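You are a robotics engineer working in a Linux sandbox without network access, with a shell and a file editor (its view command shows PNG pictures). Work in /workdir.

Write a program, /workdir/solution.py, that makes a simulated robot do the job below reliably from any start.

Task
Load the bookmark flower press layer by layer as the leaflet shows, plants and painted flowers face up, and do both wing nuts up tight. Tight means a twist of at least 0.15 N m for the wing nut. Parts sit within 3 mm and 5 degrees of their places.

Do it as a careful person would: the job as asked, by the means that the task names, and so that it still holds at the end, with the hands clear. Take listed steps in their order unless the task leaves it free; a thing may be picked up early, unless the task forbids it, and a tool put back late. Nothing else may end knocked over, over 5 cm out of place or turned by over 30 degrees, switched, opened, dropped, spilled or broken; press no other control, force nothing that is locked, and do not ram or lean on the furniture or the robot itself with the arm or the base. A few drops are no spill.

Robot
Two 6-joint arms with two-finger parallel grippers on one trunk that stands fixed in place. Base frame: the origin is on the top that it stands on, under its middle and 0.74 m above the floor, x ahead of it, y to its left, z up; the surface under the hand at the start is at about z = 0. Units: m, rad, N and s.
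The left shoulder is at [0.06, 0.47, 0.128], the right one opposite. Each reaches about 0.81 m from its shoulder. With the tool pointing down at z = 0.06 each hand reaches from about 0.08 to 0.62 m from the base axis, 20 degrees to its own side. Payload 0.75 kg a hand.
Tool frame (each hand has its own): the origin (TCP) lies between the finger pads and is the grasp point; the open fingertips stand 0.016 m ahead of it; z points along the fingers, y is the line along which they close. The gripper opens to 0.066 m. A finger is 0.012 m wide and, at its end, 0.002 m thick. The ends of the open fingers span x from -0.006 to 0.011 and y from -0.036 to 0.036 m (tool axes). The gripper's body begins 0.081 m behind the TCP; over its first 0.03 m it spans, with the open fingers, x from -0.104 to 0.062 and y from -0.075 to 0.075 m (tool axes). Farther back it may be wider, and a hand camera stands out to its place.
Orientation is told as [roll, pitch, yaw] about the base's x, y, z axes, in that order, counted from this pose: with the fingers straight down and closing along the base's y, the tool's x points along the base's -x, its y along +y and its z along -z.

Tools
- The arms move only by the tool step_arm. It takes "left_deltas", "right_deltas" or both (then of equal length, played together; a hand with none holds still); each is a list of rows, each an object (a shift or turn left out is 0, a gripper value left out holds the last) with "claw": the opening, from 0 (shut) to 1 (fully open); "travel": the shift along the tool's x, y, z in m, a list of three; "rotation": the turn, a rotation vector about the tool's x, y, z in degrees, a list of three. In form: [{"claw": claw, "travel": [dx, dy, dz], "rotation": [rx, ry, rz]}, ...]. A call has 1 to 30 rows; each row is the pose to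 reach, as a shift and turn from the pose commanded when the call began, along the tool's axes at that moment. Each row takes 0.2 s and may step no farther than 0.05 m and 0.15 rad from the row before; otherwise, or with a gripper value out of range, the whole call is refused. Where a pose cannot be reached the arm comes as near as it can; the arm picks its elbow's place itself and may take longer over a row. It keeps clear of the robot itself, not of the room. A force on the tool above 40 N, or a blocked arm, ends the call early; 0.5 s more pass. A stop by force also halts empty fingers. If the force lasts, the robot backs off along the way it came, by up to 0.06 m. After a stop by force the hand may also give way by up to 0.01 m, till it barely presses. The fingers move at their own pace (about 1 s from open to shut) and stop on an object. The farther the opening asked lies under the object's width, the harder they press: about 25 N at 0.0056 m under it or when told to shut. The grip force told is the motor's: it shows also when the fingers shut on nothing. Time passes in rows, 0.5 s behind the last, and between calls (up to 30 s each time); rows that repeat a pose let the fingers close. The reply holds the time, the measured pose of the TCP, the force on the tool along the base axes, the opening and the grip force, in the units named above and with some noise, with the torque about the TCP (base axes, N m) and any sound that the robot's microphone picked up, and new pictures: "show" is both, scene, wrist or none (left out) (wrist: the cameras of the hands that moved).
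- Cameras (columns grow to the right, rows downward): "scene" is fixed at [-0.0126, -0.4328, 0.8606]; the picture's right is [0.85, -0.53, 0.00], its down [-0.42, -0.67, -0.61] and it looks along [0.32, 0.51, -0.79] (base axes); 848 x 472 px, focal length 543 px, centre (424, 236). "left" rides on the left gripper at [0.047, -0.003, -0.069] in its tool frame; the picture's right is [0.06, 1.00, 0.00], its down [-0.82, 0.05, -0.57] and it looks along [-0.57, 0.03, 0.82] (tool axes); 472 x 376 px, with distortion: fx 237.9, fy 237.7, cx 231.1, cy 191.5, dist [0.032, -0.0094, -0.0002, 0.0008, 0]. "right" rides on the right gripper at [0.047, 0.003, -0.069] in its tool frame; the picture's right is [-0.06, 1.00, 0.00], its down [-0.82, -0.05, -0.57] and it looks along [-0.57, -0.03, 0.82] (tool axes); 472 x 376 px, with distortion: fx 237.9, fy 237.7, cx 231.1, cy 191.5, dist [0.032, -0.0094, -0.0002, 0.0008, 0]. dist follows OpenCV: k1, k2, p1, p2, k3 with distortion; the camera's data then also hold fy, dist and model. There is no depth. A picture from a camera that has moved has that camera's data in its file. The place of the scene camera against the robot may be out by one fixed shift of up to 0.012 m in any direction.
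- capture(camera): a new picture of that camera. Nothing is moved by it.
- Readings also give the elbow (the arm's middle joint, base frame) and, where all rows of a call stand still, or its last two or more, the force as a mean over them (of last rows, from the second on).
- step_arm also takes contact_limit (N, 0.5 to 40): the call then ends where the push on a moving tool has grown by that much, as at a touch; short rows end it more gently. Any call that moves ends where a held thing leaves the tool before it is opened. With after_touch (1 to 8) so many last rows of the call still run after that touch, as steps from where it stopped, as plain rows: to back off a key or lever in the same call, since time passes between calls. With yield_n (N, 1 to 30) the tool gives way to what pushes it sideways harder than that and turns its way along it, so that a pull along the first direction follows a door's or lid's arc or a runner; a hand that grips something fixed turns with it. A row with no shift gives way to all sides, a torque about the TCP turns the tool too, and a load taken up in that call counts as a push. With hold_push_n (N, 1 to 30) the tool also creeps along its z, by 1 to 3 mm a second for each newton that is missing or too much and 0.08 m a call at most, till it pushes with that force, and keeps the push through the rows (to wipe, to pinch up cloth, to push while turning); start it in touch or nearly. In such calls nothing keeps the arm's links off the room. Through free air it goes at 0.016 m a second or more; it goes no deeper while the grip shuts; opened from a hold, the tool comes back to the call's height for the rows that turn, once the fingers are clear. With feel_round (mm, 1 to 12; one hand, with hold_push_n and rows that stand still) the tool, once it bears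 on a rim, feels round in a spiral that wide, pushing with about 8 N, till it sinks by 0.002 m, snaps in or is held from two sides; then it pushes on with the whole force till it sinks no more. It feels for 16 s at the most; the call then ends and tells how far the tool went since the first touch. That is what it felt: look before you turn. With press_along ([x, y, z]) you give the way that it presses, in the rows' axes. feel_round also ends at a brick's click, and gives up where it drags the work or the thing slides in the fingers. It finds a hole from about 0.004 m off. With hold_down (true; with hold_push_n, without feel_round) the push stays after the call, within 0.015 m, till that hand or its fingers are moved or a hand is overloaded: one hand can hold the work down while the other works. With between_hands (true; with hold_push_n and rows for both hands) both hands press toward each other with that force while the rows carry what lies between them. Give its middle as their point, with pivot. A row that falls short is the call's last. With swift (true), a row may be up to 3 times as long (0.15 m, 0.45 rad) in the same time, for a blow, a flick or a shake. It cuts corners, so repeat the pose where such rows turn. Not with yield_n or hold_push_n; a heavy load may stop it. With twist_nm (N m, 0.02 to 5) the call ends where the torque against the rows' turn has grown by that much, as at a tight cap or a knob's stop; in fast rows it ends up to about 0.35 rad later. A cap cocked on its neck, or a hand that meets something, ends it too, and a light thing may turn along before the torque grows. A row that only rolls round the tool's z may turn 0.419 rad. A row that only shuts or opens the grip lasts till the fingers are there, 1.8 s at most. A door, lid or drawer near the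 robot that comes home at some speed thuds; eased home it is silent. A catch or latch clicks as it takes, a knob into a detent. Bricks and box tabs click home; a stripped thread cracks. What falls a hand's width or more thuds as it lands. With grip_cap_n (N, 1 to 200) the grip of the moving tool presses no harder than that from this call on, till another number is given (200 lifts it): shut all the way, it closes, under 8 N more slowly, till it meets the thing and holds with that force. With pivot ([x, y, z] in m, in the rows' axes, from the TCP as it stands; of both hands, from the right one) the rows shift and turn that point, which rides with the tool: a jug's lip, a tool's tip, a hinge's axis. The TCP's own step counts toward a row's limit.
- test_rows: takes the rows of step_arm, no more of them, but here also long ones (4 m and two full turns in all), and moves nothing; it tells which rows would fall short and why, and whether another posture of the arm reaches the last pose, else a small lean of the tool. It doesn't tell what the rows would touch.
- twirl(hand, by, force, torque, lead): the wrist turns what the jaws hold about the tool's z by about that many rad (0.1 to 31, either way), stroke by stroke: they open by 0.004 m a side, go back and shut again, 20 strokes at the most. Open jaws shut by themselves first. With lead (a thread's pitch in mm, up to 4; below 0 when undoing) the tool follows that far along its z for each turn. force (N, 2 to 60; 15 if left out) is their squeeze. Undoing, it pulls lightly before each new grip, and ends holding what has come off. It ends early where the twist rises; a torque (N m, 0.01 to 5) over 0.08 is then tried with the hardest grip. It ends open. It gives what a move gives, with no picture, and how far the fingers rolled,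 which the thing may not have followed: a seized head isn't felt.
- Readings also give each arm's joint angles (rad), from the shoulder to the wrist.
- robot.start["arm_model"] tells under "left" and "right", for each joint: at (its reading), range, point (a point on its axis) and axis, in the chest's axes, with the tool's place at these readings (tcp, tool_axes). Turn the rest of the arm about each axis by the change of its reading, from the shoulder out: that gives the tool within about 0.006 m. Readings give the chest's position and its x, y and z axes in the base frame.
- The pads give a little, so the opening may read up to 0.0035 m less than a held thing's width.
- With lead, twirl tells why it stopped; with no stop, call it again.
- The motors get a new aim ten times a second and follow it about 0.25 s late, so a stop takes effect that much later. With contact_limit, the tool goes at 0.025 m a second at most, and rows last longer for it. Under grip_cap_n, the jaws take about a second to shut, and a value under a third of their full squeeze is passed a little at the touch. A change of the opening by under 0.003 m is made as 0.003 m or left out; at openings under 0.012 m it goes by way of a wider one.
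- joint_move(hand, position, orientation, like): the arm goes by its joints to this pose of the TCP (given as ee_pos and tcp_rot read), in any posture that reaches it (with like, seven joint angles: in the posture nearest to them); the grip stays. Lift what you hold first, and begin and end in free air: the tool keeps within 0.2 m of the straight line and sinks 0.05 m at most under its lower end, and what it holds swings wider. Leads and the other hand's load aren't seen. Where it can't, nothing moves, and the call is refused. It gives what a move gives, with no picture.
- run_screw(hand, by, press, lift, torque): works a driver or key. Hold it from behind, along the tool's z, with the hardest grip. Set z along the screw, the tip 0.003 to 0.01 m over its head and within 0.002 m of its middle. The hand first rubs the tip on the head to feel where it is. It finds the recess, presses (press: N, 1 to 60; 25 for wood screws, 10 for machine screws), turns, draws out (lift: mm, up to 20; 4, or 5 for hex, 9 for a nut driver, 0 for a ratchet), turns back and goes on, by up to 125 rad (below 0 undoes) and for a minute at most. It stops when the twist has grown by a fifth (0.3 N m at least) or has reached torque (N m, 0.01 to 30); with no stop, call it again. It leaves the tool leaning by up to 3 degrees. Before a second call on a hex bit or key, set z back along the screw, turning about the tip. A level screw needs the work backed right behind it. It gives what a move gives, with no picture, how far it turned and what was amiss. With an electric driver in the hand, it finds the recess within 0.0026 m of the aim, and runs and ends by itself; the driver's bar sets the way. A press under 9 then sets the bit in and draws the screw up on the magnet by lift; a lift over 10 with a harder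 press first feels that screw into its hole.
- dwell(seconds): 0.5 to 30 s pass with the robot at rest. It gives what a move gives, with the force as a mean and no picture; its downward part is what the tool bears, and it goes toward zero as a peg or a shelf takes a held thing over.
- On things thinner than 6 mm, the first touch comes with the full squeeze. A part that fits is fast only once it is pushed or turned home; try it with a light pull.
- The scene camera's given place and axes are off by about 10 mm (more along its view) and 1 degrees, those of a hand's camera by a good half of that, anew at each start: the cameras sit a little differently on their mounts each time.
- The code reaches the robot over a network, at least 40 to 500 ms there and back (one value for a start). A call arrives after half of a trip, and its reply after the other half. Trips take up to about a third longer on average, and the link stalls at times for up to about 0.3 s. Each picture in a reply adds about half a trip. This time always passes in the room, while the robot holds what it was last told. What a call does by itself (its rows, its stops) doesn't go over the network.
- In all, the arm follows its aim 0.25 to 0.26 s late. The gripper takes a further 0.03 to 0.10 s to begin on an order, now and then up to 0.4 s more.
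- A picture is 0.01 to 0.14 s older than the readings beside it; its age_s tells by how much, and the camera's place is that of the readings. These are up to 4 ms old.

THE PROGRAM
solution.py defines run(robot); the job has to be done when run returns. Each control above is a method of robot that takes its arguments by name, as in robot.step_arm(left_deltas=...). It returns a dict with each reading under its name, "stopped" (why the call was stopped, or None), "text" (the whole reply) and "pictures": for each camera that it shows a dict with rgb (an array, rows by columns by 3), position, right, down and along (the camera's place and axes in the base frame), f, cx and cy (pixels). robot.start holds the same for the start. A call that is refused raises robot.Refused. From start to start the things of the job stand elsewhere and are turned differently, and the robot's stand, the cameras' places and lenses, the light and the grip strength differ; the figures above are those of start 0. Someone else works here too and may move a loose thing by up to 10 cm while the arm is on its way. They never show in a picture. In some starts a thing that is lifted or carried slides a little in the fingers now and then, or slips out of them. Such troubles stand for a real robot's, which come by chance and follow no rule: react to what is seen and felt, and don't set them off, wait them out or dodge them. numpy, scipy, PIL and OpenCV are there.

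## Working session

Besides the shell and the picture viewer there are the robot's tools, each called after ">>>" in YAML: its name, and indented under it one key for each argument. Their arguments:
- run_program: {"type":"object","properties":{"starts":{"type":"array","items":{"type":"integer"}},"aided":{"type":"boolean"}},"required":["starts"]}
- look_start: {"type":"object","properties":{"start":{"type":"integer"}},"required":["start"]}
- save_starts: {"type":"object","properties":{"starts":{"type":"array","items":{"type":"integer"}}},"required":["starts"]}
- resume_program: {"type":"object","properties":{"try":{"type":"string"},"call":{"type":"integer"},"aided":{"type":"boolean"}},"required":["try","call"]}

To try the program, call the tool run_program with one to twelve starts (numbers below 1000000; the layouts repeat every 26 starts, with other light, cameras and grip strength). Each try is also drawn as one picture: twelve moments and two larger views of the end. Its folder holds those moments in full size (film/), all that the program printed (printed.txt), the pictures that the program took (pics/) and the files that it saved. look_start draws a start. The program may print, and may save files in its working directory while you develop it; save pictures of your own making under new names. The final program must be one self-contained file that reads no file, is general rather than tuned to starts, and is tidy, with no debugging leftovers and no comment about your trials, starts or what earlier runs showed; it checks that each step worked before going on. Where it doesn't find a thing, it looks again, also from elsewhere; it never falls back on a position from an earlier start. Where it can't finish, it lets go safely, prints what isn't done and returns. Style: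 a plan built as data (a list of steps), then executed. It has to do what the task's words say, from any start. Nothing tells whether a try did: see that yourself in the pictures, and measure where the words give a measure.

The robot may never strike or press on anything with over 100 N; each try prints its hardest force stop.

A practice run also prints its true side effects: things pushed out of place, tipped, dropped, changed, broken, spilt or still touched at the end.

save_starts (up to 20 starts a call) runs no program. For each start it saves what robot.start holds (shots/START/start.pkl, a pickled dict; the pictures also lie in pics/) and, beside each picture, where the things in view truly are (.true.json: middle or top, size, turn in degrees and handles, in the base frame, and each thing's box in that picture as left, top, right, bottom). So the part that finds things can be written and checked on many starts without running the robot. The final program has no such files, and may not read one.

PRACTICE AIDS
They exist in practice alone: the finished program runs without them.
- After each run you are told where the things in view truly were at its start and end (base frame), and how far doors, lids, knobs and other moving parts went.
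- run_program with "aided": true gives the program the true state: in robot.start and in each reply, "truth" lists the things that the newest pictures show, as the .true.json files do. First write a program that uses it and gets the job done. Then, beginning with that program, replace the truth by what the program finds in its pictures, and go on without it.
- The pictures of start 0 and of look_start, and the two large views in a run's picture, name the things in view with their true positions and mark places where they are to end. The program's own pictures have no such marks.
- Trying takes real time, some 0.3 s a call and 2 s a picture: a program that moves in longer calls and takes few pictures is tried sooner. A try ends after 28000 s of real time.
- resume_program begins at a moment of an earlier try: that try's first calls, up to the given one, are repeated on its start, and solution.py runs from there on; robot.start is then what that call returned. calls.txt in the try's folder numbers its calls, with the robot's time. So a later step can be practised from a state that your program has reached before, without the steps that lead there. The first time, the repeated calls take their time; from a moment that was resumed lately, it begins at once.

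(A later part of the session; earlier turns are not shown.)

>>> run_program:
  starts: [200,201,202,203,204,205,206,207,208,209,210,211]

```text
start 200: the program ran to its end; ended at 1152 s after 518 calls; force stops 0; side effects: none; picture: runs/040_start200/film.png
truly, at the start (base frame, m): corrugated card middle [0.275, 0.24, 0.019], turned -90.0 degrees; pansy sheet middle [0.37, -0.27, 0.019], turned -90.0 degrees; pink blotter middle [0.465, 0.24, 0.019], turned -90.0 degrees; corrugated card middle [0.465, -0.27, 0.019], turned -90.0 degrees; fern sheet middle [0.37, 0.24, 0.019], turned -90.0 degrees; pink blotter middle [0.275, -0.27, 0.019], turned -90.0 degrees; painted top board middle [0.47, -0.015, 0.014], turned -90.0 degrees; washer middle [0.26, 0.01, 0.018], turned -90.0 degrees; washer middle [0.26, -0.04, 0.018], turned -90.0 degrees; wing nut middle [0.294, 0.049, 0.015], turned 175.0 degrees; wing nut middle [0.195, -0.079, 0.007], turned 10.0 degrees; press base middle [0.36, -0.015, 0.038], turned -90.0 degrees; blue project board middle [0.375, -0.015, 0.009], turned -90.0 degrees; leaflet middle [0.635, -0.015, 0.133], turned -90.0 degrees; coloured pencil middle [0.631, 0.461, 0.09], turned -160.0 degrees
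truly, at the end (base frame, m): corrugated card middle [0.362, -0.015, 0.025], turned -91.0 degrees; pansy sheet middle [0.361, -0.015, 0.029], turned -91.0 degrees; corrugated card middle [0.363, -0.014, 0.037], turned -91.0 degrees; fern sheet middle [0.363, -0.014, 0.041], turned -91.0 degrees; pink blotter middle [0.363, -0.015, 0.033], turned -91.0 degrees; painted top board middle [0.362, -0.015, 0.053], turned -91.0 degrees; washer middle [0.363, 0.068, 0.059], turned -136.0 degrees; wing nut middle [0.36, -0.098, 0.069], turned -60.0 degrees; wing nut middle [0.363, 0.068, 0.069], turned 178.0 degrees; pink t-shirt middle [0.311, -0.557, 0.032], its own corners (two of the hem, then the upper outer ends) [[0.21, -0.584, 0.002], [0.298, -0.598, 0.001], [0.384, -0.629, 0.003], [0.273, -0.463, 0.001]], the middle of its top edge [0.407, -0.523, 0.009], 23% lying open; coloured pencil middle [0.631, 0.461, 0.09], turned -160.0 degrees; coloured pencil middle [0.663, 0.447, 0.084], turned -70.0 degrees; press base middle [0.362, -0.015, 0.038], turned -91.0 degrees; pencil pot middle [0.655, 0.47, 0.05], turned -90.0 degrees; blue project board middle [0.375, -0.015, 0.009], turned -90.0 degrees; coloured pencil middle [0.677, 0.478, 0.078], turned 20.0 degrees
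The right wing nut is tight with 0.36 N m.
Trouble with the wing nut: the right arm stopped: stopped in row 3 (right hand): the held thing left the tool; the commanded pose is now the measured one.
The left wing nut is tight with 0.56 N m.
The press is loaded and both wing nuts are tight.

start 201: the program ran to its end; ended at 946 s after 453 calls; force stops 0; side effects: none; picture: runs/040_start201/film.png
truly, at the start (base frame, m): corrugated card middle [0.275, 0.34, 0.019], turned -90.0 degrees; pansy sheet middle [0.37, -0.17, 0.019], turned -90.0 degrees; pink blotter middle [0.465, 0.34, 0.019], turned -90.0 degrees; corrugated card middle [0.465, -0.17, 0.019], turned -90.0 degrees; fern sheet middle [0.37, 0.34, 0.019], turned -90.0 degrees; pink blotter middle [0.275, -0.17, 0.019], turned -90.0 degrees; painted top board middle [0.47, 0.085, 0.014], turned -90.0 degrees; washer middle [0.26, 0.11, 0.018], turned -90.0 degrees; washer middle [0.26, 0.06, 0.018], turned -90.0 degrees; wing nut middle [0.236, 0.214, 0.015], turned -54.0 degrees; wing nut middle [0.077, 0.07, 0.007], turned 103.0 degrees; pink t-shirt middle [0.311, -0.457, 0.032], its own corners (two of the hem, then the upper outer ends) [[0.209, -0.484, 0.002], [0.298, -0.499, 0.001], [0.384, -0.529, 0.003], [0.273, -0.364, 0.001]], the middle of its top edge [0.407, -0.423, 0.009], 23% lying open; press base middle [0.36, 0.085, 0.038], turned -90.0 degrees; blue project board middle [0.375, 0.085, 0.009], turned -90.0 degrees; coloured pencil middle [0.631, 0.561, 0.09], turned -160.0 degrees; coloured pencil middle [0.663, 0.547, 0.084], turned -70.0 degrees
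truly, at the end (base frame, m): corrugated card middle [0.359, 0.083, 0.025], turned -92.0 degrees; pansy sheet middle [0.36, 0.083, 0.029], turned -92.0 degrees; pink blotter middle [0.36, 0.083, 0.033], turned -92.0 degrees; corrugated card middle [0.359, 0.083, 0.037], turned -92.0 degrees; fern sheet middle [0.36, 0.082, 0.041], turned -92.0 degrees; pink blotter middle [0.36, 0.083, 0.045], turned -92.0 degrees; painted top board middle [0.361, 0.083, 0.053], turned -92.0 degrees; washer middle [0.363, 0.165, 0.059], turned -139.0 degrees; washer middle [0.357, 0.0, 0.059], turned -78.0 degrees; wing nut middle [0.357, -0.001, 0.069], turned -79.0 degrees; wing nut middle [0.362, 0.165, 0.069], turned 2.0 degrees; pink t-shirt middle [0.311, -0.457, 0.032], its own corners (two of the hem, then the upper outer ends) [[0.209, -0.484, 0.002], [0.298, -0.499, 0.001], [0.384, -0.529, 0.003], [0.273, -0.364, 0.001]], the middle of its top edge [0.407, -0.423, 0.009], 23% lying open; coloured pencil middle [0.631, 0.561, 0.09], turned -160.0 degrees; coloured pencil middle [0.663, 0.547, 0.084], turned -70.0 degrees; coloured pencil middle [0.648, 0.59, 0.073], turned 110.0 degrees; press base middle [0.36, 0.082, 0.038], turned -92.0 degrees
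The right wing nut is tight with 0.36 N m.
The left wing nut is tight with 0.47 N m.
The press is loaded and both wing nuts are tight.

start 202: the program ran to its end; ended at 1242 s after 527 calls; force stops 0; side effects: none; picture: runs/040_start202/film.png
truly, at the start (base frame, m): corrugated card middle [0.275, 0.29, 0.019], turned -90.0 degrees; pansy sheet middle [0.37, -0.22, 0.019], turned -90.0 degrees; pink blotter middle [0.465, 0.29, 0.019], turned -90.0 degrees; corrugated card middle [0.465, -0.22, 0.019], turned -90.0 degrees; fern sheet middle [0.37, 0.29, 0.019], turned -90.0 degrees; pink blotter middle [0.275, -0.22, 0.019], turned -90.0 degrees; painted top board middle [0.47, 0.035, 0.014], turned -90.0 degrees; washer middle [0.26, 0.06, 0.018], turned -90.0 degrees; washer middle [0.26, 0.01, 0.018], turned -90.0 degrees; wing nut middle [0.298, 0.161, 0.015], turned 135.0 degrees; wing nut middle [0.211, -0.069, 0.011], turned -9.0 degrees; pink t-shirt middle [0.311, -0.507, 0.032], its own corners (two of the hem, then the upper outer ends) [[0.209, -0.534, 0.002], [0.298, -0.549, 0.001], [0.384, -0.579, 0.003], [0.273, -0.414, 0.001]], the middle of its top edge [0.407, -0.473, 0.009], 23% lying open; coloured pencil middle [0.631, 0.511, 0.09], turned -160.0 degrees; press base middle [0.36, 0.035, 0.038], turned -90.0 degrees; blue project board middle [0.375, 0.035, 0.009], turned -90.0 degrees; coloured pencil middle [0.663, 0.497, 0.084], turned -70.0 degrees
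truly, at the end (base frame, m): corrugated card middle [0.355, 0.036, 0.025], turned -91.0 degrees; pansy sheet middle [0.354, 0.036, 0.029], turned -91.0 degrees; pink blotter middle [0.355, 0.036, 0.045], turned -91.0 degrees; corrugated card middle [0.355, 0.036, 0.037], turned -92.0 degrees; fern sheet middle [0.355, 0.036, 0.041], turned -92.0 degrees; pink blotter middle [0.355, 0.036, 0.033], turned -92.0 degrees; painted top board middle [0.356, 0.036, 0.053], turned -91.0 degrees; washer middle [0.357, 0.119, 0.059], turned -134.0 degrees; wing nut middle [0.353, -0.047, 0.069], turned 160.0 degrees; wing nut middle [0.357, 0.118, 0.069], turned 40.0 degrees; pink t-shirt middle [0.311, -0.507, 0.032], its own corners (two of the hem, then the upper outer ends) [[0.209, -0.534, 0.002], [0.298, -0.549, 0.001], [0.384, -0.579, 0.003], [0.273, -0.414, 0.001]], the middle of its top edge [0.407, -0.473, 0.009], 23% lying open; coloured pencil middle [0.631, 0.511, 0.09], turned -160.0 degrees; coloured pencil middle [0.663, 0.497, 0.084], turned -70.0 degrees; coloured pencil middle [0.648, 0.54, 0.073], turned 110.0 degrees; press base middle [0.355, 0.036, 0.038], turned -91.0 degrees; pencil pot middle [0.655, 0.52, 0.05], turned -90.0 degrees
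Trouble with the wing nut: the left arm stopped: stopped in row 20 (left hand): the held thing left the tool; the commanded pose is now the measured one.
The right wing nut is tight with 0.37 N m.
The left wing nut is tight with 0.50 N m.
The press is loaded and both wing nuts are tight.

start 203: the program ran to its end; ended at 912 s after 446 calls; force stops 0; side effects: none; picture: runs/040_start203/film.png
truly, at the start (base frame, m): corrugated card middle [0.275, 0.24, 0.019], turned -90.0 degrees; pansy sheet middle [0.37, -0.27, 0.019], turned -90.0 degrees; pink blotter middle [0.465, 0.24, 0.019], turned -90.0 degrees; corrugated card middle [0.465, -0.27, 0.019], turned -90.0 degrees; fern sheet middle [0.37, 0.24, 0.019], turned -90.0 degrees; pink blotter middle [0.275, -0.27, 0.019], turned -90.0 degrees; painted top board middle [0.458, -0.056, 0.014], turned -85.0 degrees; washer middle [0.26, 0.01, 0.018], turned -90.0 degrees; washer middle [0.26, -0.04, 0.018], turned -90.0 degrees; wing nut middle [0.205, 0.016, 0.009], turned 132.0 degrees; wing nut middle [0.202, -0.156, 0.009], turned 83.0 degrees; press base middle [0.36, -0.015, 0.038], turned -90.0 degrees; blue project board middle [0.375, -0.015, 0.009], turned -90.0 degrees; leaflet middle [0.635, -0.015, 0.133], turned -90.0 degrees; coloured pencil middle [0.631, 0.461, 0.09], turned -160.0 degrees; coloured pencil middle [0.663, 0.447, 0.084], turned -70.0 degrees
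truly, at the end (base frame, m): corrugated card middle [0.366, -0.014, 0.025], turned -92.0 degrees; pansy sheet middle [0.366, -0.013, 0.029], turned -92.0 degrees; corrugated card middle [0.367, -0.013, 0.037], turned -92.0 degrees; fern sheet middle [0.367, -0.014, 0.041], turned -92.0 degrees; pink blotter middle [0.367, -0.013, 0.033], turned -92.0 degrees; painted top board middle [0.367, -0.014, 0.053], turned -92.0 degrees; washer middle [0.37, 0.07, 0.059], turned -138.0 degrees; washer middle [0.364, -0.096, 0.059], turned -48.0 degrees; wing nut middle [0.369, 0.07, 0.069], turned 170.0 degrees; wing nut middle [0.363, -0.096, 0.069], turned 119.0 degrees; pink t-shirt middle [0.311, -0.557, 0.032], its own corners (two of the hem, then the upper outer ends) [[0.21, -0.584, 0.002], [0.298, -0.598, 0.001], [0.384, -0.629, 0.003], [0.273, -0.463, 0.001]], the middle of its top edge [0.407, -0.523, 0.009], 23% lying open; press base middle [0.366, -0.013, 0.038], turned -92.0 degrees; pencil pot middle [0.655, 0.47, 0.05], turned -90.0 degrees; blue project board middle [0.375, -0.015, 0.009], turned -90.0 degrees
The right wing nut is tight with 0.51 N m.
The left wing nut is tight with 0.46 N m.
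The press is loaded and both wing nuts are tight.

start 204: the program ran to its end; ended at 1290 s after 508 calls; force stops 0; side effects: none; picture: runs/040_start204/film.png
truly, at the start (base frame, m): corrugated card middle [0.275, 0.34, 0.019], turned -90.0 degrees; pansy sheet middle [0.37, -0.17, 0.019], turned -90.0 degrees; pink blotter middle [0.465, 0.34, 0.019], turned -90.0 degrees; corrugated card middle [0.465, -0.17, 0.019], turned -90.0 degrees; fern sheet middle [0.37, 0.34, 0.019], turned -90.0 degrees; pink blotter middle [0.275, -0.17, 0.019], turned -90.0 degrees; painted top board middle [0.479, 0.126, 0.014], turned 82.0 degrees; washer middle [0.26, 0.11, 0.018], turned -90.0 degrees; washer middle [0.26, 0.06, 0.018], turned -90.0 degrees; wing nut middle [0.273, 0.162, 0.015], turned 149.0 degrees; wing nut middle [0.26, -0.039, 0.015], turned 165.0 degrees; press base middle [0.36, 0.085, 0.038], turned -90.0 degrees; blue project board middle [0.375, 0.085, 0.009], turned -90.0 degrees; coloured pencil middle [0.631, 0.561, 0.09], turned -160.0 degrees; leaflet middle [0.635, 0.085, 0.133], turned -90.0 degrees; coloured pencil middle [0.663, 0.547, 0.084], turned -70.0 degrees
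truly, at the end (base frame, m): pansy sheet middle [0.362, 0.086, 0.029], turned -90.0 degrees; pink blotter middle [0.363, 0.086, 0.033], turned -90.0 degrees; painted top board middle [0.362, 0.085, 0.053], turned 90.0 degrees; washer middle [0.363, 0.169, 0.059], turned -137.0 degrees; washer middle [0.363, 0.002, 0.059], turned -44.0 degrees; wing nut middle [0.362, 0.168, 0.069], turned -18.0 degrees; wing nut middle [0.363, 0.002, 0.069], turned 122.0 degrees; pink t-shirt middle [0.311, -0.457, 0.032], its own corners (two of the hem, then the upper outer ends) [[0.209, -0.484, 0.002], [0.298, -0.499, 0.001], [0.384, -0.529, 0.003], [0.273, -0.364, 0.001]], the middle of its top edge [0.407, -0.423, 0.009], 23% lying open; coloured pencil middle [0.631, 0.561, 0.09], turned -160.0 degrees; coloured pencil middle [0.663, 0.547, 0.084], turned -70.0 degrees; coloured pencil middle [0.648, 0.59, 0.073], turned 110.0 degrees; press base middle [0.362, 0.085, 0.038], turned -90.0 degrees; pencil pot middle [0.655, 0.57, 0.05], turned -90.0 degrees; blue project board middle [0.375, 0.085, 0.009], turned -90.0 degrees; coloured pencil middle [0.677, 0.578, 0.078], turned 20.0 degrees
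Trouble with the wing nut: the left arm stopped: stopped in row 5 (left hand): the held thing left the tool; the commanded pose is now the measured one.
The right wing nut is tight with 0.38 N m.
The left wing nut is tight with 0.38 N m.
The press is loaded and both wing nuts are tight.

start 205: the program ran to its end; ended at 1200 s after 509 calls; force stops 0; side effects: none; picture: runs/040_start205/film.png
truly, at the start (base frame, m): corrugated card middle [0.275, 0.24, 0.019], turned -90.0 degrees; pansy sheet middle [0.37, -0.27, 0.019], turned -90.0 degrees; pink blotter middle [0.465, 0.24, 0.019], turned -90.0 degrees; corrugated card middle [0.465, -0.27, 0.019], turned -90.0 degrees; fern sheet middle [0.37, 0.24, 0.019], turned -90.0 degrees; pink blotter middle [0.275, -0.27, 0.019], turned -90.0 degrees; painted top board middle [0.47, -0.015, 0.014], turned -90.0 degrees; washer middle [0.26, 0.01, 0.018], turned -90.0 degrees; washer middle [0.26, -0.04, 0.018], turned -90.0 degrees; wing nut middle [0.207, 0.09, 0.007], turned -174.0 degrees; wing nut middle [0.293, -0.076, 0.015], turned -91.0 degrees; press base middle [0.36, -0.015, 0.038], turned -90.0 degrees; blue project board middle [0.375, -0.015, 0.009], turned -90.0 degrees; leaflet middle [0.635, -0.015, 0.133], turned -90.0 degrees; coloured pencil middle [0.631, 0.461, 0.09], turned -160.0 degrees; coloured pencil middle [0.663, 0.447, 0.084], turned -70.0 degrees
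truly, at the end (base frame, m): corrugated card middle [0.36, -0.014, 0.025], turned -91.0 degrees; pansy sheet middle [0.36, -0.014, 0.029], turned -91.0 degrees; corrugated card middle [0.359, -0.016, 0.037], turned -91.0 degrees; fern sheet middle [0.36, -0.015, 0.041], turned -91.0 degrees; pink blotter middle [0.359, -0.016, 0.033], turned -91.0 degrees; painted top board middle [0.36, -0.014, 0.053], turned -91.0 degrees; washer middle [0.361, 0.068, 0.059], turned -136.0 degrees; washer middle [0.359, -0.098, 0.059], turned -47.0 degrees; wing nut middle [0.36, 0.068, 0.069], turned -7.0 degrees; wing nut middle [0.358, -0.098, 0.069], turned 117.0 degrees; pink t-shirt middle [0.311, -0.557, 0.032], its own corners (two of the hem, then the upper outer ends) [[0.21, -0.584, 0.002], [0.298, -0.598, 0.001], [0.384, -0.629, 0.003], [0.273, -0.463, 0.001]], the middle of its top edge [0.407, -0.523, 0.009], 23% lying open; coloured pencil middle [0.631, 0.461, 0.09], turned -160.0 degrees; coloured pencil middle [0.663, 0.447, 0.084], turned -70.0 degrees; coloured pencil middle [0.647, 0.491, 0.073], turned 110.0 degrees; press base middle [0.359, -0.015, 0.038], turned -91.0 degrees; pencil pot middle [0.655, 0.47, 0.05], turned -90.0 degrees
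Trouble with the wing nut: the fingers did not close on the part.
Trouble with the wing nut: the left arm stopped: stopped in row 1 (right hand): the held thing left the tool; the commanded pose is now the measured one.
The right wing nut is tight with 0.79 N m.
Trouble with the wing nut: the wing nut has tipped in the fingers.
The left wing nut is tight with 0.45 N m.
The press is loaded and both wing nuts are tight.

start 206: the program ran to its end; ended at 1023 s after 497 calls; force stops 0; side effects: none; picture: runs/040_start206/film.png
truly, at the start (base frame, m): corrugated card middle [0.275, 0.24, 0.019], turned -90.0 degrees; pansy sheet middle [0.37, -0.27, 0.019], turned -90.0 degrees; pink blotter middle [0.465, 0.24, 0.019], turned -90.0 degrees; corrugated card middle [0.465, -0.27, 0.019], turned -90.0 degrees; fern sheet middle [0.37, 0.24, 0.019], turned -90.0 degrees; pink blotter middle [0.275, -0.27, 0.019], turned -90.0 degrees; painted top board middle [0.47, -0.015, 0.014], turned -90.0 degrees; washer middle [0.26, 0.01, 0.018], turned -90.0 degrees; washer middle [0.26, -0.04, 0.018], turned -90.0 degrees; wing nut middle [0.208, 0.087, 0.007], turned 46.0 degrees; wing nut middle [0.264, -0.138, 0.015], turned -132.0 degrees; press base middle [0.36, -0.015, 0.038], turned -90.0 degrees; blue project board middle [0.375, -0.015, 0.009], turned -90.0 degrees; leaflet middle [0.635, -0.015, 0.133], turned -90.0 degrees; coloured pencil middle [0.631, 0.461, 0.09], turned -160.0 degrees; coloured pencil middle [0.663, 0.447, 0.084], turned -70.0 degrees
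truly, at the end (base frame, m): corrugated card middle [0.36, -0.015, 0.025], turned -92.0 degrees; pansy sheet middle [0.361, -0.015, 0.029], turned -92.0 degrees; pink blotter middle [0.36, -0.017, 0.045], turned -91.0 degrees; corrugated card middle [0.361, -0.015, 0.037], turned -92.0 degrees; fern sheet middle [0.36, -0.016, 0.041], turned -92.0 degrees; pink blotter middle [0.36, -0.016, 0.033], turned -92.0 degrees; painted top board middle [0.361, -0.016, 0.053], turned -91.0 degrees; washer middle [0.364, 0.067, 0.059], turned -139.0 degrees; wing nut middle [0.363, 0.067, 0.069], turned -177.0 degrees; wing nut middle [0.358, -0.099, 0.069], turned 151.0 degrees; pink t-shirt middle [0.311, -0.557, 0.032], its own corners (two of the hem, then the upper outer ends) [[0.21, -0.584, 0.002], [0.298, -0.598, 0.001], [0.384, -0.629, 0.003], [0.273, -0.463, 0.001]], the middle of its top edge [0.407, -0.523, 0.009], 23% lying open; coloured pencil middle [0.631, 0.461, 0.09], turned -160.0 degrees; coloured pencil middle [0.663, 0.447, 0.084], turned -70.0 degrees; coloured pencil middle [0.647, 0.491, 0.073], turned 110.0 degrees; press base middle [0.361, -0.016, 0.038], turned -92.0 degrees; pencil pot middle [0.655, 0.47, 0.05], turned -90.0 degrees
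The right wing nut is tight with 0.53 N m.
Trouble with the wing nut: the left arm stopped: stopped in row 3 (left hand): the held thing left the tool; the commanded pose is now the measured one.
The left wing nut is tight with 0.52 N m.
The press is loaded and both wing nuts are tight.

start 207: the program ran to its end; ended at 1013 s after 469 calls; force stops 0; side effects: none; picture: runs/040_start207/film.png
truly, at the start (base frame, m): corrugated card middle [0.275, 0.24, 0.019], turned -90.0 degrees; pansy sheet middle [0.37, -0.27, 0.019], turned -90.0 degrees; pink blotter middle [0.465, 0.24, 0.019], turned -90.0 degrees; corrugated card middle [0.465, -0.27, 0.019], turned -90.0 degrees; fern sheet middle [0.37, 0.24, 0.019], turned -90.0 degrees; pink blotter middle [0.275, -0.27, 0.019], turned -90.0 degrees; painted top board middle [0.47, -0.015, 0.014], turned -90.0 degrees; washer middle [0.26, 0.01, 0.018], turned -90.0 degrees; washer middle [0.26, -0.04, 0.018], turned -90.0 degrees; wing nut middle [0.301, 0.07, 0.015], turned 83.0 degrees; wing nut middle [0.199, -0.156, 0.007], turned -85.0 degrees; press base middle [0.36, -0.015, 0.038], turned -90.0 degrees; blue project board middle [0.375, -0.015, 0.009], turned -90.0 degrees; leaflet middle [0.635, -0.015, 0.133], turned -90.0 degrees; coloured pencil middle [0.631, 0.461, 0.09], turned -160.0 degrees; coloured pencil middle [0.663, 0.447, 0.084], turned -70.0 degrees
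truly, at the end (base frame, m): corrugated card middle [0.37, -0.015, 0.025], turned -95.0 degrees; pansy sheet middle [0.37, -0.015, 0.029], turned -95.0 degrees; corrugated card middle [0.37, -0.015, 0.037], turned -94.0 degrees; fern sheet middle [0.37, -0.015, 0.041], turned -94.0 degrees; pink blotter middle [0.37, -0.015, 0.033], turned -95.0 degrees; painted top board middle [0.37, -0.015, 0.053], turned -94.0 degrees; washer middle [0.376, 0.067, 0.059], turned -144.0 degrees; washer middle [0.364, -0.099, 0.059], turned -50.0 degrees; wing nut middle [0.376, 0.067, 0.069], turned 130.0 degrees; wing nut middle [0.364, -0.099, 0.069], turned 89.0 degrees; pink t-shirt middle [0.311, -0.557, 0.032], its own corners (two of the hem, then the upper outer ends) [[0.21, -0.584, 0.002], [0.298, -0.598, 0.001], [0.384, -0.629, 0.003], [0.273, -0.463, 0.001]], the middle of its top edge [0.407, -0.523, 0.009], 23% lying open; coloured pencil middle [0.631, 0.461, 0.09], turned -160.0 degrees; coloured pencil middle [0.663, 0.447, 0.084], turned -70.0 degrees; coloured pencil middle [0.647, 0.491, 0.073], turned 110.0 degrees; press base middle [0.37, -0.016, 0.038], turned -94.0 degrees; pencil pot middle [0.655, 0.47, 0.05], turned -90.0 degrees
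The right wing nut is tight with 0.47 N m.
The left wing nut is tight with 0.50 N m.
The press is loaded and both wing nuts are tight.

start 208: the program ran to its end; ended at 1471 s after 654 calls; force stops 0; side effects: none; picture: runs/040_start208/film.png
truly, at the start (base frame, m): corrugated card middle [0.275, 0.29, 0.019], turned -90.0 degrees; pansy sheet middle [0.37, -0.22, 0.019], turned -90.0 degrees; pink blotter middle [0.465, 0.29, 0.019], turned -90.0 degrees; corrugated card middle [0.465, -0.22, 0.019], turned -90.0 degrees; fern sheet middle [0.37, 0.29, 0.019], turned -90.0 degrees; pink blotter middle [0.275, -0.22, 0.019], turned -90.0 degrees; painted top board middle [0.47, 0.035, 0.014], turned -90.0 degrees; washer middle [0.26, 0.06, 0.018], turned -90.0 degrees; washer middle [0.26, 0.01, 0.018], turned -90.0 degrees; wing nut middle [0.28, 0.118, 0.015], turned -43.0 degrees; wing nut middle [0.139, -0.1, 0.007], turned -124.0 degrees; press base middle [0.36, 0.035, 0.038], turned -90.0 degrees; blue project board middle [0.375, 0.035, 0.009], turned -90.0 degrees; leaflet middle [0.635, 0.035, 0.133], turned -90.0 degrees
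truly, at the end (base frame, m): corrugated card middle [0.359, 0.029, 0.025], turned -91.0 degrees; pansy sheet middle [0.359, 0.03, 0.029], turned -91.0 degrees; corrugated card middle [0.359, 0.03, 0.037], turned -91.0 degrees; fern sheet middle [0.36, 0.028, 0.041], turned -91.0 degrees; pink blotter middle [0.36, 0.03, 0.033], turned -91.0 degrees; painted top board middle [0.36, 0.029, 0.053], turned -91.0 degrees; washer middle [0.361, 0.113, 0.059], turned -124.0 degrees; washer middle [0.358, -0.053, 0.059], turned -55.0 degrees; wing nut middle [0.358, -0.054, 0.069], turned 120.0 degrees; wing nut middle [0.361, 0.112, 0.069], turned 174.0 degrees; pink t-shirt middle [0.311, -0.507, 0.032], its own corners (two of the hem, then the upper outer ends) [[0.209, -0.534, 0.002], [0.298, -0.549, 0.001], [0.384, -0.579, 0.003], [0.273, -0.414, 0.001]], the middle of its top edge [0.407, -0.473, 0.009], 23% lying open; coloured pencil middle [0.631, 0.511, 0.09], turned -160.0 degrees; coloured pencil middle [0.663, 0.497, 0.084], turned -70.0 degrees; press base middle [0.359, 0.029, 0.038], turned -91.0 degrees; coloured pencil middle [0.648, 0.54, 0.073], turned 110.0 degrees; pencil pot middle [0.655, 0.52, 0.05], turned -90.0 degrees
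Trouble with the wing nut: the wing nut does not stand on its bolt.
Trouble with the wing nut: the wing nut does not stand on its bolt.
The right wing nut is tight with 0.50 N m.
Trouble with the wing nut: the left arm stopped: stopped in row 6 (left hand): the held thing left the tool; the commanded pose is now the measured one.
Trouble with the wing nut: the right arm stopped: stopped in row 6 (right hand): the held thing left the tool; the commanded pose is now the measured one.
The left wing nut is tight with 0.47 N m.
The press is loaded and both wing nuts are tight.

start 209: the program ran to its end; ended at 1537 s after 574 calls; force stops 0; side effects: none; picture: runs/040_start209/film.png
truly, at the start (base frame, m): corrugated card middle [0.275, 0.24, 0.019], turned -90.0 degrees; pansy sheet middle [0.37, -0.27, 0.019], turned -90.0 degrees; pink blotter middle [0.465, 0.24, 0.019], turned -90.0 degrees; corrugated card middle [0.465, -0.27, 0.019], turned -90.0 degrees; fern sheet middle [0.37, 0.24, 0.019], turned -90.0 degrees; pink blotter middle [0.275, -0.27, 0.019], turned -90.0 degrees; painted top board middle [0.47, -0.015, 0.014], turned -90.0 degrees; washer middle [0.26, 0.01, 0.018], turned -90.0 degrees; washer middle [0.26, -0.04, 0.018], turned -90.0 degrees; wing nut middle [0.207, 0.109, 0.009], turned -148.0 degrees; wing nut middle [0.215, -0.049, 0.015], turned -152.0 degrees; press base middle [0.36, -0.015, 0.038], turned -90.0 degrees; blue project board middle [0.375, -0.015, 0.009], turned -90.0 degrees; leaflet middle [0.635, -0.015, 0.133], turned -90.0 degrees
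truly, at the end (base frame, m): pansy sheet middle [0.355, -0.018, 0.029], turned -92.0 degrees; corrugated card middle [0.355, -0.017, 0.037], turned -93.0 degrees; pink blotter middle [0.356, -0.017, 0.033], turned -93.0 degrees; painted top board middle [0.356, -0.017, 0.053], turned -92.0 degrees; washer middle [0.36, 0.066, 0.059], turned -136.0 degrees; wing nut middle [0.36, 0.065, 0.069], turned -162.0 degrees; wing nut middle [0.352, -0.1, 0.069], turned -75.0 degrees; pink t-shirt middle [0.311, -0.557, 0.032], its own corners (two of the hem, then the upper outer ends) [[0.209, -0.584, 0.002], [0.298, -0.599, 0.001], [0.384, -0.629, 0.003], [0.273, -0.464, 0.001]], the middle of its top edge [0.407, -0.523, 0.009], 23% lying open; coloured pencil middle [0.631, 0.461, 0.09], turned -160.0 degrees; coloured pencil middle [0.663, 0.447, 0.084], turned -70.0 degrees; press base middle [0.356, -0.017, 0.038], turned -93.0 degrees; pencil pot middle [0.655, 0.47, 0.05], turned -90.0 degrees; blue project board middle [0.375, -0.015, 0.009], turned -90.0 degrees; coloured pencil middle [0.677, 0.478, 0.078], turned 20.0 degrees
The right wing nut is tight with 0.75 N m.
The left wing nut is tight with 0.69 N m.
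The press is loaded and both wing nuts are tight.

start 210: the program ran to its end; ended at 1237 s after 552 calls; force stops 0; side effects: none; picture: runs/040_start210/film.png
truly, at the start (base frame, m): corrugated card middle [0.275, 0.24, 0.019], turned -90.0 degrees; pansy sheet middle [0.37, -0.27, 0.019], turned -90.0 degrees; pink blotter middle [0.465, 0.24, 0.019], turned -90.0 degrees; corrugated card middle [0.465, -0.27, 0.019], turned -90.0 degrees; fern sheet middle [0.37, 0.24, 0.019], turned -90.0 degrees; pink blotter middle [0.275, -0.27, 0.019], turned -90.0 degrees; painted top board middle [0.441, -0.06, 0.014], turned 94.0 degrees; washer middle [0.26, 0.01, 0.018], turned -90.0 degrees; washer middle [0.26, -0.04, 0.018], turned -90.0 degrees; wing nut middle [0.232, 0.047, 0.015], turned -11.0 degrees; wing nut middle [0.21, -0.062, 0.007], turned 136.0 degrees; press base middle [0.36, -0.015, 0.038], turned -90.0 degrees; blue project board middle [0.375, -0.015, 0.009], turned -90.0 degrees; leaflet middle [0.635, -0.015, 0.133], turned -90.0 degrees; coloured pencil middle [0.631, 0.461, 0.09], turned -160.0 degrees; coloured pencil middle [0.663, 0.447, 0.084], turned -70.0 degrees
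truly, at the end (base frame, m): corrugated card middle [0.364, -0.013, 0.025], turned -89.0 degrees; pansy sheet middle [0.363, -0.015, 0.029], turned -89.0 degrees; corrugated card middle [0.364, -0.014, 0.037], turned -89.0 degrees; fern sheet middle [0.363, -0.015, 0.041], turned -89.0 degrees; pink blotter middle [0.365, -0.013, 0.033], turned -88.0 degrees; painted top board middle [0.364, -0.014, 0.053], turned 91.0 degrees; washer middle [0.366, -0.096, 0.059], turned -46.0 degrees; washer middle [0.362, 0.069, 0.059], turned -138.0 degrees; wing nut middle [0.362, 0.069, 0.069], turned 30.0 degrees; wing nut middle [0.366, -0.097, 0.069], turned -51.0 degrees; pink t-shirt middle [0.311, -0.557, 0.032], its own corners (two of the hem, then the upper outer ends) [[0.209, -0.584, 0.002], [0.298, -0.599, 0.001], [0.384, -0.629, 0.003], [0.273, -0.464, 0.001]], the middle of its top edge [0.407, -0.523, 0.009], 23% lying open; coloured pencil middle [0.631, 0.461, 0.09], turned -160.0 degrees; coloured pencil middle [0.663, 0.447, 0.084], turned -70.0 degrees; coloured pencil middle [0.648, 0.49, 0.073], turned 110.0 degrees; press base middle [0.364, -0.014, 0.038], turned -89.0 degrees; pencil pot middle [0.655, 0.47, 0.05], turned -90.0 degrees
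The right wing nut is tight with 0.48 N m.
The left wing nut is tight with 0.39 N m.
The press is loaded and both wing nuts are tight.

start 211: the program ran to its end; ended at 1048 s after 492 calls; force stops 0; side effects: none; picture: runs/040_start211/film.png
truly, at the start (base frame, m): corrugated card middle [0.275, 0.24, 0.019], turned -90.0 degrees; pansy sheet middle [0.37, -0.27, 0.019], turned -90.0 degrees; pink blotter middle [0.465, 0.24, 0.019], turned -90.0 degrees; corrugated card middle [0.465, -0.27, 0.019], turned -90.0 degrees; fern sheet middle [0.37, 0.24, 0.019], turned -90.0 degrees; pink blotter middle [0.275, -0.27, 0.019], turned -90.0 degrees; painted top board middle [0.47, -0.015, 0.014], turned -90.0 degrees; washer middle [0.26, 0.01, 0.018], turned -90.0 degrees; washer middle [0.26, -0.04, 0.018], turned -90.0 degrees; wing nut middle [0.221, 0.057, 0.013], turned 99.0 degrees; wing nut middle [0.222, -0.113, 0.015], turned -17.0 degrees; press base middle [0.36, -0.015, 0.038], turned -90.0 degrees; blue project board middle [0.375, -0.015, 0.009], turned -90.0 degrees; leaflet middle [0.635, -0.015, 0.133], turned -90.0 degrees; coloured pencil middle [0.631, 0.461, 0.09], turned -160.0 degrees; coloured pencil middle [0.663, 0.447, 0.084], turned -70.0 degrees
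truly, at the end (base frame, m): corrugated card middle [0.359, -0.014, 0.025], turned -91.0 degrees; pansy sheet middle [0.359, -0.014, 0.029], turned -91.0 degrees; fern sheet middle [0.358, -0.014, 0.041], turned -91.0 degrees; pink blotter middle [0.358, -0.014, 0.033], turned -92.0 degrees; painted top board middle [0.359, -0.015, 0.053], turned -91.0 degrees; washer middle [0.361, 0.068, 0.059], turned -136.0 degrees; washer middle [0.357, -0.098, 0.059], turned -48.0 degrees; wing nut middle [0.361, 0.068, 0.069], turned 28.0 degrees; wing nut middle [0.356, -0.098, 0.069], turned -23.0 degrees; pink t-shirt middle [0.311, -0.557, 0.032], its own corners (two of the hem, then the upper outer ends) [[0.21, -0.584, 0.002], [0.298, -0.598, 0.001], [0.384, -0.629, 0.003], [0.273, -0.463, 0.001]], the middle of its top edge [0.407, -0.523, 0.009], 23% lying open; coloured pencil middle [0.631, 0.461, 0.09], turned -160.0 degrees; coloured pencil middle [0.663, 0.447, 0.084], turned -70.0 degrees; press base middle [0.359, -0.015, 0.038], turned -92.0 degrees; pencil pot middle [0.655, 0.47, 0.05], turned -90.0 degrees; blue project board middle [0.375, -0.015, 0.009], turned -90.0 degrees; coloured pencil middle [0.677, 0.478, 0.078], turned 20.0 degrees
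Trouble with the fern sheet: the left arm stopped: stopped in row 6 (left hand): the held thing left the tool; the commanded pose is now the measured one.
Trouble with the top board: the right arm stopped: stopped in row 6 (right hand): the held thing left the tool; the commanded pose is now the measured one.
The right wing nut is tight with 0.48 N m.
The left wing nut is tight with 0.51 N m.
The press is loaded and both wing nuts are tight.
```

```bash
cd /workdir; cat seg.py; grep -n "TROUBLE\|STEP\|dipped\|lift off\|started\|on bolt\|stroke" runs/040_start208/trace.txt | sed -n 9,70p | cut -c1-190
```

```text
import sys,re,glob
d=glob.glob('/workdir/runs/'+sys.argv[1])[0]; a,b=int(sys.argv[2]),int(sys.argv[3]); skip=sys.argv[4].split(',') if len(sys.argv)>4 else []
last=''
for l in open(d+'/trace.txt'):
    l=l.rstrip(); m=re.match(r'c(\d+) ',l)
    if not m or not a<=int(m.group(1))<=b: continue
    m=re.search(r' (v\d+) look',l)
    if m: last+=m.group(1)+' '; continue
    if any(k in l for k in ['TRUTH','STATE','NOTE']+skip): continue
    print(re.sub(r' +',' ',l)[:170]+(' <'+last if last else '')); last=''
226:c203 t341 === STEP ('lay', 'washer', 1)
251:c222 t372 === STEP ('fasten', 'wing nut', -1)
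295:c256 t0 dipped [-0.7 -0.  -1. ] [60.7 30.8] [-2.7 -4.6  1.6]
297:c257 t465 lift off 0.19
300:c259 t473 started [ 7.6 -8.8 -4.8] [ 29.4 227.8] [3.8 1.8 1.6] 0.07016827174718454
309:c268 t489 on bolt [ -7.3 -88.9  61.8] off [12.3 -3.3 -1.4] 10 ['0.17', '0.35', '0.35']
312:c270 t494 on bolt [ -7.7 -89.8  59.3] off [11.9 -4.1 -3.9] -1 ['0.15', '0.39', '0.38']
315:c272 t499 on bolt [ -7.4 -89.9  59.1] off [12.1 -4.2 -4. ] -0 ['0.19', '0.44', '0.38']
317:c273 t502 TROUBLE the wing nut does not stand on its bolt 
323:c283 t532 on bolt [ -7.6 -90.   59.3] off [11.9 -4.3 -3.8] 4 ['0.17', '0.53', '0.59']
331:c296 t553 on bolt [ -7.  -89.7  58.5] off [12.6 -3.5 -0.8] -3 ['0.10', '0.48', '0.45']
334:c299 t558 stroke 0.52 of 3.16 turned 5.7 False twist -0.06 gap 4.9 [ -7.9 -10.6  -0.2]
337:c302 t562 on bolt [ -2.  -98.6  57.7] off [ 5.  -8.9 -0.8] 44 ['0.00', '0.18', '0.13']
340:c304 t567 on bolt [-11.5 -99.9  56.7] off [ -4.5 -10.2  -1.8] 56 ['0.00', '0.13', '0.15']
343:c306 t572 on bolt [ -11.6 -100.1   56.9] off [ -4.6 -10.3  -1.5] 55 ['0.00', '0.14', '0.14']
345:c307 t574 TROUBLE the wing nut does not stand on its bolt 
351:c319 t606 on bolt [ -1.8 -96.8  55.3] off [ 13.9 -10.5  -3.1] 38 ['0.00', '0.22', '0.14']
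354:c322 t618 on bolt [-33.1 -83.1  60.2] off [-17.4   3.2   1.8] -57 ['0.00', '0.14', '0.15']
440:c397 t0 dipped [-0.4 -0.2 -1.8] [ 4.  -8.3] [-6.  -7.4  2. ]
443:c398 t834 started [-0.6 -0.9 -3.4] [  9.  -19.4] [ -8.3 -11.9  -0.7] 0.04256374217805781
451:c407 t851 on bolt [-16.  -87.   65.5] off [ 0.686 -0.086  0.884] 0 ['0.97']
453:c408 t859 stroke 3.14 of 3.14 turned 8.3 True twist 0.03 gap 32.0 [-0.6  0.5 -0.2]
456:c410 t862 on bolt [-17.9 -87.5  64.9] off [-1.9 -0.5 -0. ] 0 ['0.97']
458:c411 t868 stroke 3.14 of 3.14 turned 11.5 True twist 0.06 gap 32.0 [-1.2  0.3 -0.1]
461:c413 t871 on bolt [-17.3 -87.7  64.4] off [ 0.653 -0.215 -0.007] 0 ['0.94']
463:c414 t875 stroke 3.14 of 3.15 turned 14.6 True twist 0.02 gap 32.0 [-6.9 -8.8  0.2]
466:c416 t878 on bolt [-17.3 -87.8  63.9] off [ 0.011 -0.054 -0.035] -0 ['0.97']
468:c417 t882 stroke 3.15 of 3.16 turned 17.8 True twist 0.07 gap 32.1 [-4.4 -4.4 -0.5]
471:c419 t885 on bolt [-17.9 -87.9  63.4] off [-0.669 -0.178  0.03 ] 0 ['0.97']
473:c422 t890 stroke 3.15 of 3.16 turned 20.9 True twist 0.08 gap 32.1 [4.4 6.2 0. ]
476:c424 t894 on bolt [-19.3 -88.4  62.9] off [-1.4 -0.4  0. ] 0 ['0.94']
478:c425 t898 stroke 3.14 of 3.14 turned 24.0 True twist 0.04 gap 32.1 [-3.4 -3.6 -0.1]
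481:c427 t901 on bolt [-18.4 -88.6  62.4] off [ 1.  -0.2 -0. ] -0 ['0.94']
483:c428 t905 stroke 3.15 of 3.16 turned 27.2 True twist 0.07 gap 32.1 [ 1.   1.9 -0.1]
486:c430 t908 on bolt [-17.5 -88.5  61.9] off [ 0.882  0.02  -0.008] 0 ['0.95']
488:c433 t913 stroke 3.15 of 3.15 turned 30.3 True twist 0.04 gap 32.1 [4.  5.3 0.6]
491:c435 t917 on bolt [-19.1 -88.9  61.5] off [-1.6 -0.3  0.1] 1 ['0.91']
493:c436 t920 stroke 3.13 of 3.14 turned 33.5 True twist 0.06 gap 32.1 [-1.3 -0.8  0.3]
496:c438 t923 on bolt [-18.6 -89.1  60.9] off [ 0.492 -0.222 -0.075] -0 ['0.89']
498:c439 t930 stroke 3.16 of 3.17 turned 36.6 True twist 0.04 gap 32.1 [ -7.7 -11.4   0.2]
501:c441 t933 on bolt [-19.4 -89.6  60.5] off [-0.789 -0.49   0.102] 0 ['0.86']
503:c442 t944 stroke 3.13 of 3.14 turned 39.8 True twist 0.12 gap 32.0 [-3.9 -4.9  0.6]
506:c444 t948 on bolt [-18.6 -89.2  59.9] off [ 0.779  0.418 -0.135] 1 ['0.88']
509:c445 t952 stroke 1.12 of 3.16 turned 40.9 False twist -0.05 gap 31.8 [2.1 2.8 4. ]
512:c448 t956 on bolt [-18.5 -89.1  59.6] off [ 0.085  0.016 -0.084] 9 ['0.92']
523:c463 t0 === STEP ('fasten', 'wing nut', 1)
540:c477 t1018 TROUBLE the left arm stopped: stopped in row 6 (left hand): the held thing left the tool; the commanded pose is now the measured one 
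546:c484 t1036 on bolt [-24.3  61.8  57.9] off [ -6.7 -15.5  -8.3] 17 ['0.00', '0.14', '0.09']
571:c501 t1098 TROUBLE the right arm stopped: stopped in row 6 (right hand): the held thing left the tool; the commanded pose is now the measured one 
577:c510 t1120 on bolt [-24.4  61.7  57.9] off [ -7.  -15.7  -8.3] 17 ['0.00', '0.12', '0.08']
652:c564 t0 dipped [-0.3 -0.7 -1.8] [ 7.3 -3.9] [-3.5  4.5  3.9]
655:c565 t1288 started [ 0.2 -0.6 -2.6] [ 6.2 -6.4] [-5.3  6.8 -1.1] 0.06172041797473792
663:c575 t1306 on bolt [-17.5  76.5  65.4] off [-0.2 -1.3  0.1] 0 ['0.98']
665:c578 t1316 stroke 3.15 of 3.16 turned 8.3 True twist 0.08 gap 32.1 [-0.1  0.7 -0.4]
668:c580 t1320 on bolt [-16.3  76.6  64.7] off [ 1.2  0.1 -0.3] 0 ['0.95']
670:c581 t1327 stroke 3.15 of 3.15 turned 11.5 True twist 0.07 gap 32.1 [0.  1.3 0.4]
673:c583 t1330 on bolt [-16.9  76.9  64.4] off [-0.585  0.299  0.175] 0 ['0.98']
675:c584 t1334 stroke 3.14 of 3.15 turned 14.6 True twist 0.07 gap 32.1 [-4.1  4.9  0.4]
678:c586 t1338 on bolt [-16.2  76.9  63.6] off [ 0.625  0.027 -0.25 ] -0 ['0.96']
680:c587 t1341 stroke 3.14 of 3.15 turned 17.8 True twist 0.08 gap 32.1 [-0.2  0.2 -0.2]
683:c589 t1345 on bolt [-16.3  77.   63.3] off [-0.092  0.049  0.226] -0 ['0.92']
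685:c590 t1349 stroke 3.14 of 3.15 turned 20.9 True twist 0.07 gap 32.1 [-4.9  7.8  0.6]
```

```bash
cd /workdir && grep -n "TROUBLE\|STEP\|dipped\|lift off\|started\| plan\|set down\| nut \[" runs/040_start209/trace.txt | sed -n 9,70p | cut -c1-170; echo; grep -h "dipped\|lift off" runs/040*/trace.txt | cut -c1-100
```

```text
226:c181 t387 === STEP ('lay', 'washer', 1)
273:c223 t461 === STEP ('fasten', 'wing nut', -1)
280:c226 t474 nut [-155.   -40.1   14.5] axis [-0.466  0.885  0.01 ] wings [ 0.852  0.452 -0.264] 0.83
281:c226 t474 plan 1.74 None pinch 0.14
289:c232 t497 set down (-0.13, 0.065) axis [-0.699  0.708  0.098] wings [0.712 0.702 0.001] None 0.025096591116147062
299:c241 t528 nut [-135.8   65.2   14.6] axis [-0.71   0.704 -0.023] wings [0.67  0.685 0.285] 0.84
300:c241 t528 plan 1.84 None pinch 0.24
308:c247 t555 set down (-0.13, 0.065) axis [-0.868  0.496 -0.02 ] wings [0.47  0.835 0.286] None 0.025323198088861076
318:c258 t587 nut [-137.9   79.4   15.1] axis [-0.467  0.883 -0.046] wings [0.842 0.46  0.282] 0.81
319:c258 t587 plan 1.71 None pinch 0.11
327:c264 t613 set down (-0.13, 0.065) axis [-0.666  0.746 -0.024] wings [0.739 0.663 0.114] None 0.026002084430241504
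337:c277 t648 nut [-135.8   82.4   17.6] axis [-0.498  0.737 -0.457] wings [-0.834 -0.552  0.019] 0.93
338:c277 t648 plan 1.63 None pinch 0.03
346:c282 t671 set down (-0.13, 0.065) axis [-0.517  0.723 -0.458] wings [-0.836 -0.542  0.088] None 0.0004248082991352043
356:c289 t699 nut [-135.1   69.6   15.1] axis [-0.3  1.  -0. ] wings [-0.9 -0.3 -0.3] 0.86
357:c289 t699 plan 1.62 None pinch 0.02
365:c295 t725 set down (-0.13, 0.065) axis [-0.  1. -0.] wings [-1. -0.  0.] None 0.025867120866109695
375:c302 t751 nut [-130.5   62.7   17.2] axis [-0.018  0.896 -0.444] wings [1. 0. 0.] 0.90
376:c302 t751 plan 1.62 None pinch 0.02
384:c309 t778 set down (-0.13, 0.065) axis [ 0.039  0.898 -0.437] wings [1.  0.  0.1] None 0.00036618810450335105
394:c318 t806 nut [-137.8   74.7   15.2] axis [-0.2  1.  -0. ] wings [0.9 0.2 0.3] 0.84
395:c318 t806 plan 1.69 None pinch 0.09
403:c325 t834 set down (-0.13, 0.065) axis [-0.2  1.  -0. ] wings [0.9 0.2 0.3] None 0.0004935476219180668
413:c333 t862 nut [-130.4   66.4   17.2] axis [-0.093  0.885 -0.457] wings [-1.  -0.1 -0. ] 0.93
414:c333 t862 plan 1.66 None pinch 0.06
422:c340 t888 set down (-0.13, 0.065) axis [-0.096  0.894 -0.439] wings [-1.  -0.1 -0. ] None 0.00031416802368990917
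432:c348 t915 nut [-125.4   56.2   14.7] axis [-0.2  1.  -0. ] wings [ 0.9  0.1 -0.3] 0.85
433:c348 t915 plan 1.24 0 pinch 0.05
441:c355 t940 set down (-0.13, 0.065) axis [0.437 0.241 0.867] wings [ 0.666 -0.734 -0.132] 0 0.12166004836169107
451:c362 t970 nut [-135.1   61.7    8.1] axis [0. 0. 1.] wings [-0.683  0.73   0.003] 0.86
469:c383 t0 dipped [-0.6 -0.  -2.3] [ 2.3 -6.8] [-3.3 -5.   3.5]
472:c384 t1021 started [-0.7 -0.9 -3.5] [ 1.2 -8.5] [-1.8 -2.4  4.2] 0.07012701323554746
550:c454 t0 === STEP ('fasten', 'wing nut', 1)
555:c459 t1209 nut [-167.2  116.2    6.9] axis [-0.468  0.884 -0.009] wings [0.83  0.443 0.339] 0.88
556:c459 t1209 plan 2.00 None pinch 0.40
564:c465 t1230 set down (-0.11, 0.08) axis [-0.467  0.884 -0.006] wings [0.832 0.442 0.336] None 0.0007058067385324663
574:c473 t1256 nut [-115.    78.    15.2] axis [ 0.2  1.  -0. ] wings [-1.   0.2 -0.3] 0.89
575:c473 t1256 plan 0.47 0 pinch 0.05
583:c482 t1282 set down (-0.11, 0.08) axis [0.1 0.1 1. ] wings [-0.709  0.704 -0.041] 0 0.03478548090742235
593:c489 t1310 nut [-111.3   78.4    8.2] axis [0. 0. 1.] wings [ 0.713 -0.701 -0.012] 0.84
611:c506 t0 dipped [ 0.7 -1.  -0.8] [10.5 -2.9] [-0.4 -0.4  6.7]
614:c507 t1355 started [ 0.2 -0.4 -2.4] [0.8 2.9] [ 4.8 -6.1  7.4] 0.04586497178728119

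c274 t0 dipped [ 0.4 -0.1 -1.8] [ 5.  -1.1] [-4.  -4.6  3.4]
c436 t0 dipped [-0.2 -0.3 -1. ] [9.3 0.2] [-4.8  6.5  0.8]
c239 t0 dipped [-0.2 -0.4 -1.4] [-3.4  3.3] [-10.5 -17.3  -2.4]
c377 t0 dipped [ 0.1 -0.8 -1.8] [13.2  5.6] [-1.5  2.   3.1]
c302 t0 dipped [-0.2  0.4 -1.6] [ 4.5 -0.9] [-0.3 -0.4  4.5]
c446 t0 dipped [-0.4  0.1 -1.4] [ 11.1 -10.1] [-2.1  1.6  5. ]
c254 t0 dipped [ 0.   0.3 -1.9] [ 4.8 -9.1] [1.  1.4 5.8]
c360 t0 dipped [-0.   0.4 -3.1] [ 8.6 -5.7] [-8.6 13.7 -0.6]
c276 t0 dipped [ 0.3  1.1 -1.9] [-0.2 -3.4] [-13.  -21.6  -3.3]
c424 t0 dipped [-0.1  0.4 -1.1] [ 25.8 -53.6] [-5.2  4.9  1.3]
c425 t1074 lift off 0.89
c431 t0 dipped [ 0.2 -0.4 -1.2] [12.9 -7.9] [-6.8  4.3 -0.6]
c266 t0 dipped [ 0.4  0.5 -2. ] [7.1 1.7] [ 0.  -1.6  2.8]
c396 t0 dipped [-0.2  0.7 -1.3] [ 21.9 -75.3] [-3.4  4.4  3.6]
c397 t929 lift off 0.74
c404 t0 dipped [ 0.1  0.8 -1.5] [  8.4 -49.8] [-4.6  6.4  0.2]
c405 t941 lift off 0.79
c432 t0 dipped [-0.6  0.3 -1.4] [ 12.8 -33.7] [-0.2  1.7  3.6]
c263 t0 dipped [ 0.4 -0.  -1.5] [4.4 2. ] [-4.2 -4.9  0.8]
c413 t0 dipped [-0.1  0.4 -1. ] [ -9.2 -55.9] [-3.4  3.7  1. ]
c414 t848 lift off 0.48
c235 t0 dipped [-1.5 -0.1 -1.4] [92.7 36.5] [ 0.7 -0.1  2.1]
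c236 t471 lift off 0.89
c243 t0 dipped [-0.2  0.1 -2.3] [5.2 1.3] [-5.1 -5.9  0.1]
c377 t0 dipped [ 2.6 -0.8 -1.5] [-10.9  -0.5] [ 3.5 -3.9  6.8]
c378 t813 lift off 0.13
c256 t0 dipped [-0.7 -0.  -1. ] [60.7 30.8] [-2.7 -4.6  1.6]
c257 t465 lift off 0.19
c397 t0 dipped [-0.4 -0.2 -1.8] [ 4.  -8.3] [-6.  -7.4  2. ]
c564 t0 dipped [-0.3 -0.7 -1.8] [ 7.3 -3.9] [-3.5  4.5  3.9]
c383 t0 dipped [-0.6 -0.  -2.3] [ 2.3 -6.8] [-3.3 -5.   3.5]
c506 t0 dipped [ 0.7 -1.  -0.8] [10.5 -2.9] [-0.4 -0.4  6.7]
c278 t0 dipped [ 0.4  0.1 -1.1] [ 1.2 -0.5] [-3.9 -3.9  3. ]
c473 t0 dipped [ 0.2 -0.8 -1.1] [2.2 0.3] [-3.5  5.5  2.4]
c295 t0 dipped [ 0.4  0.5 -1.8] [ 4.2 -5.5] [ -7.7 -10.7  -0.5]
c418 t0 dipped [ 0.6 -0.1 -1.4] [ 9.2 -5.7] [ 2.3 -3.3  8.4]
```

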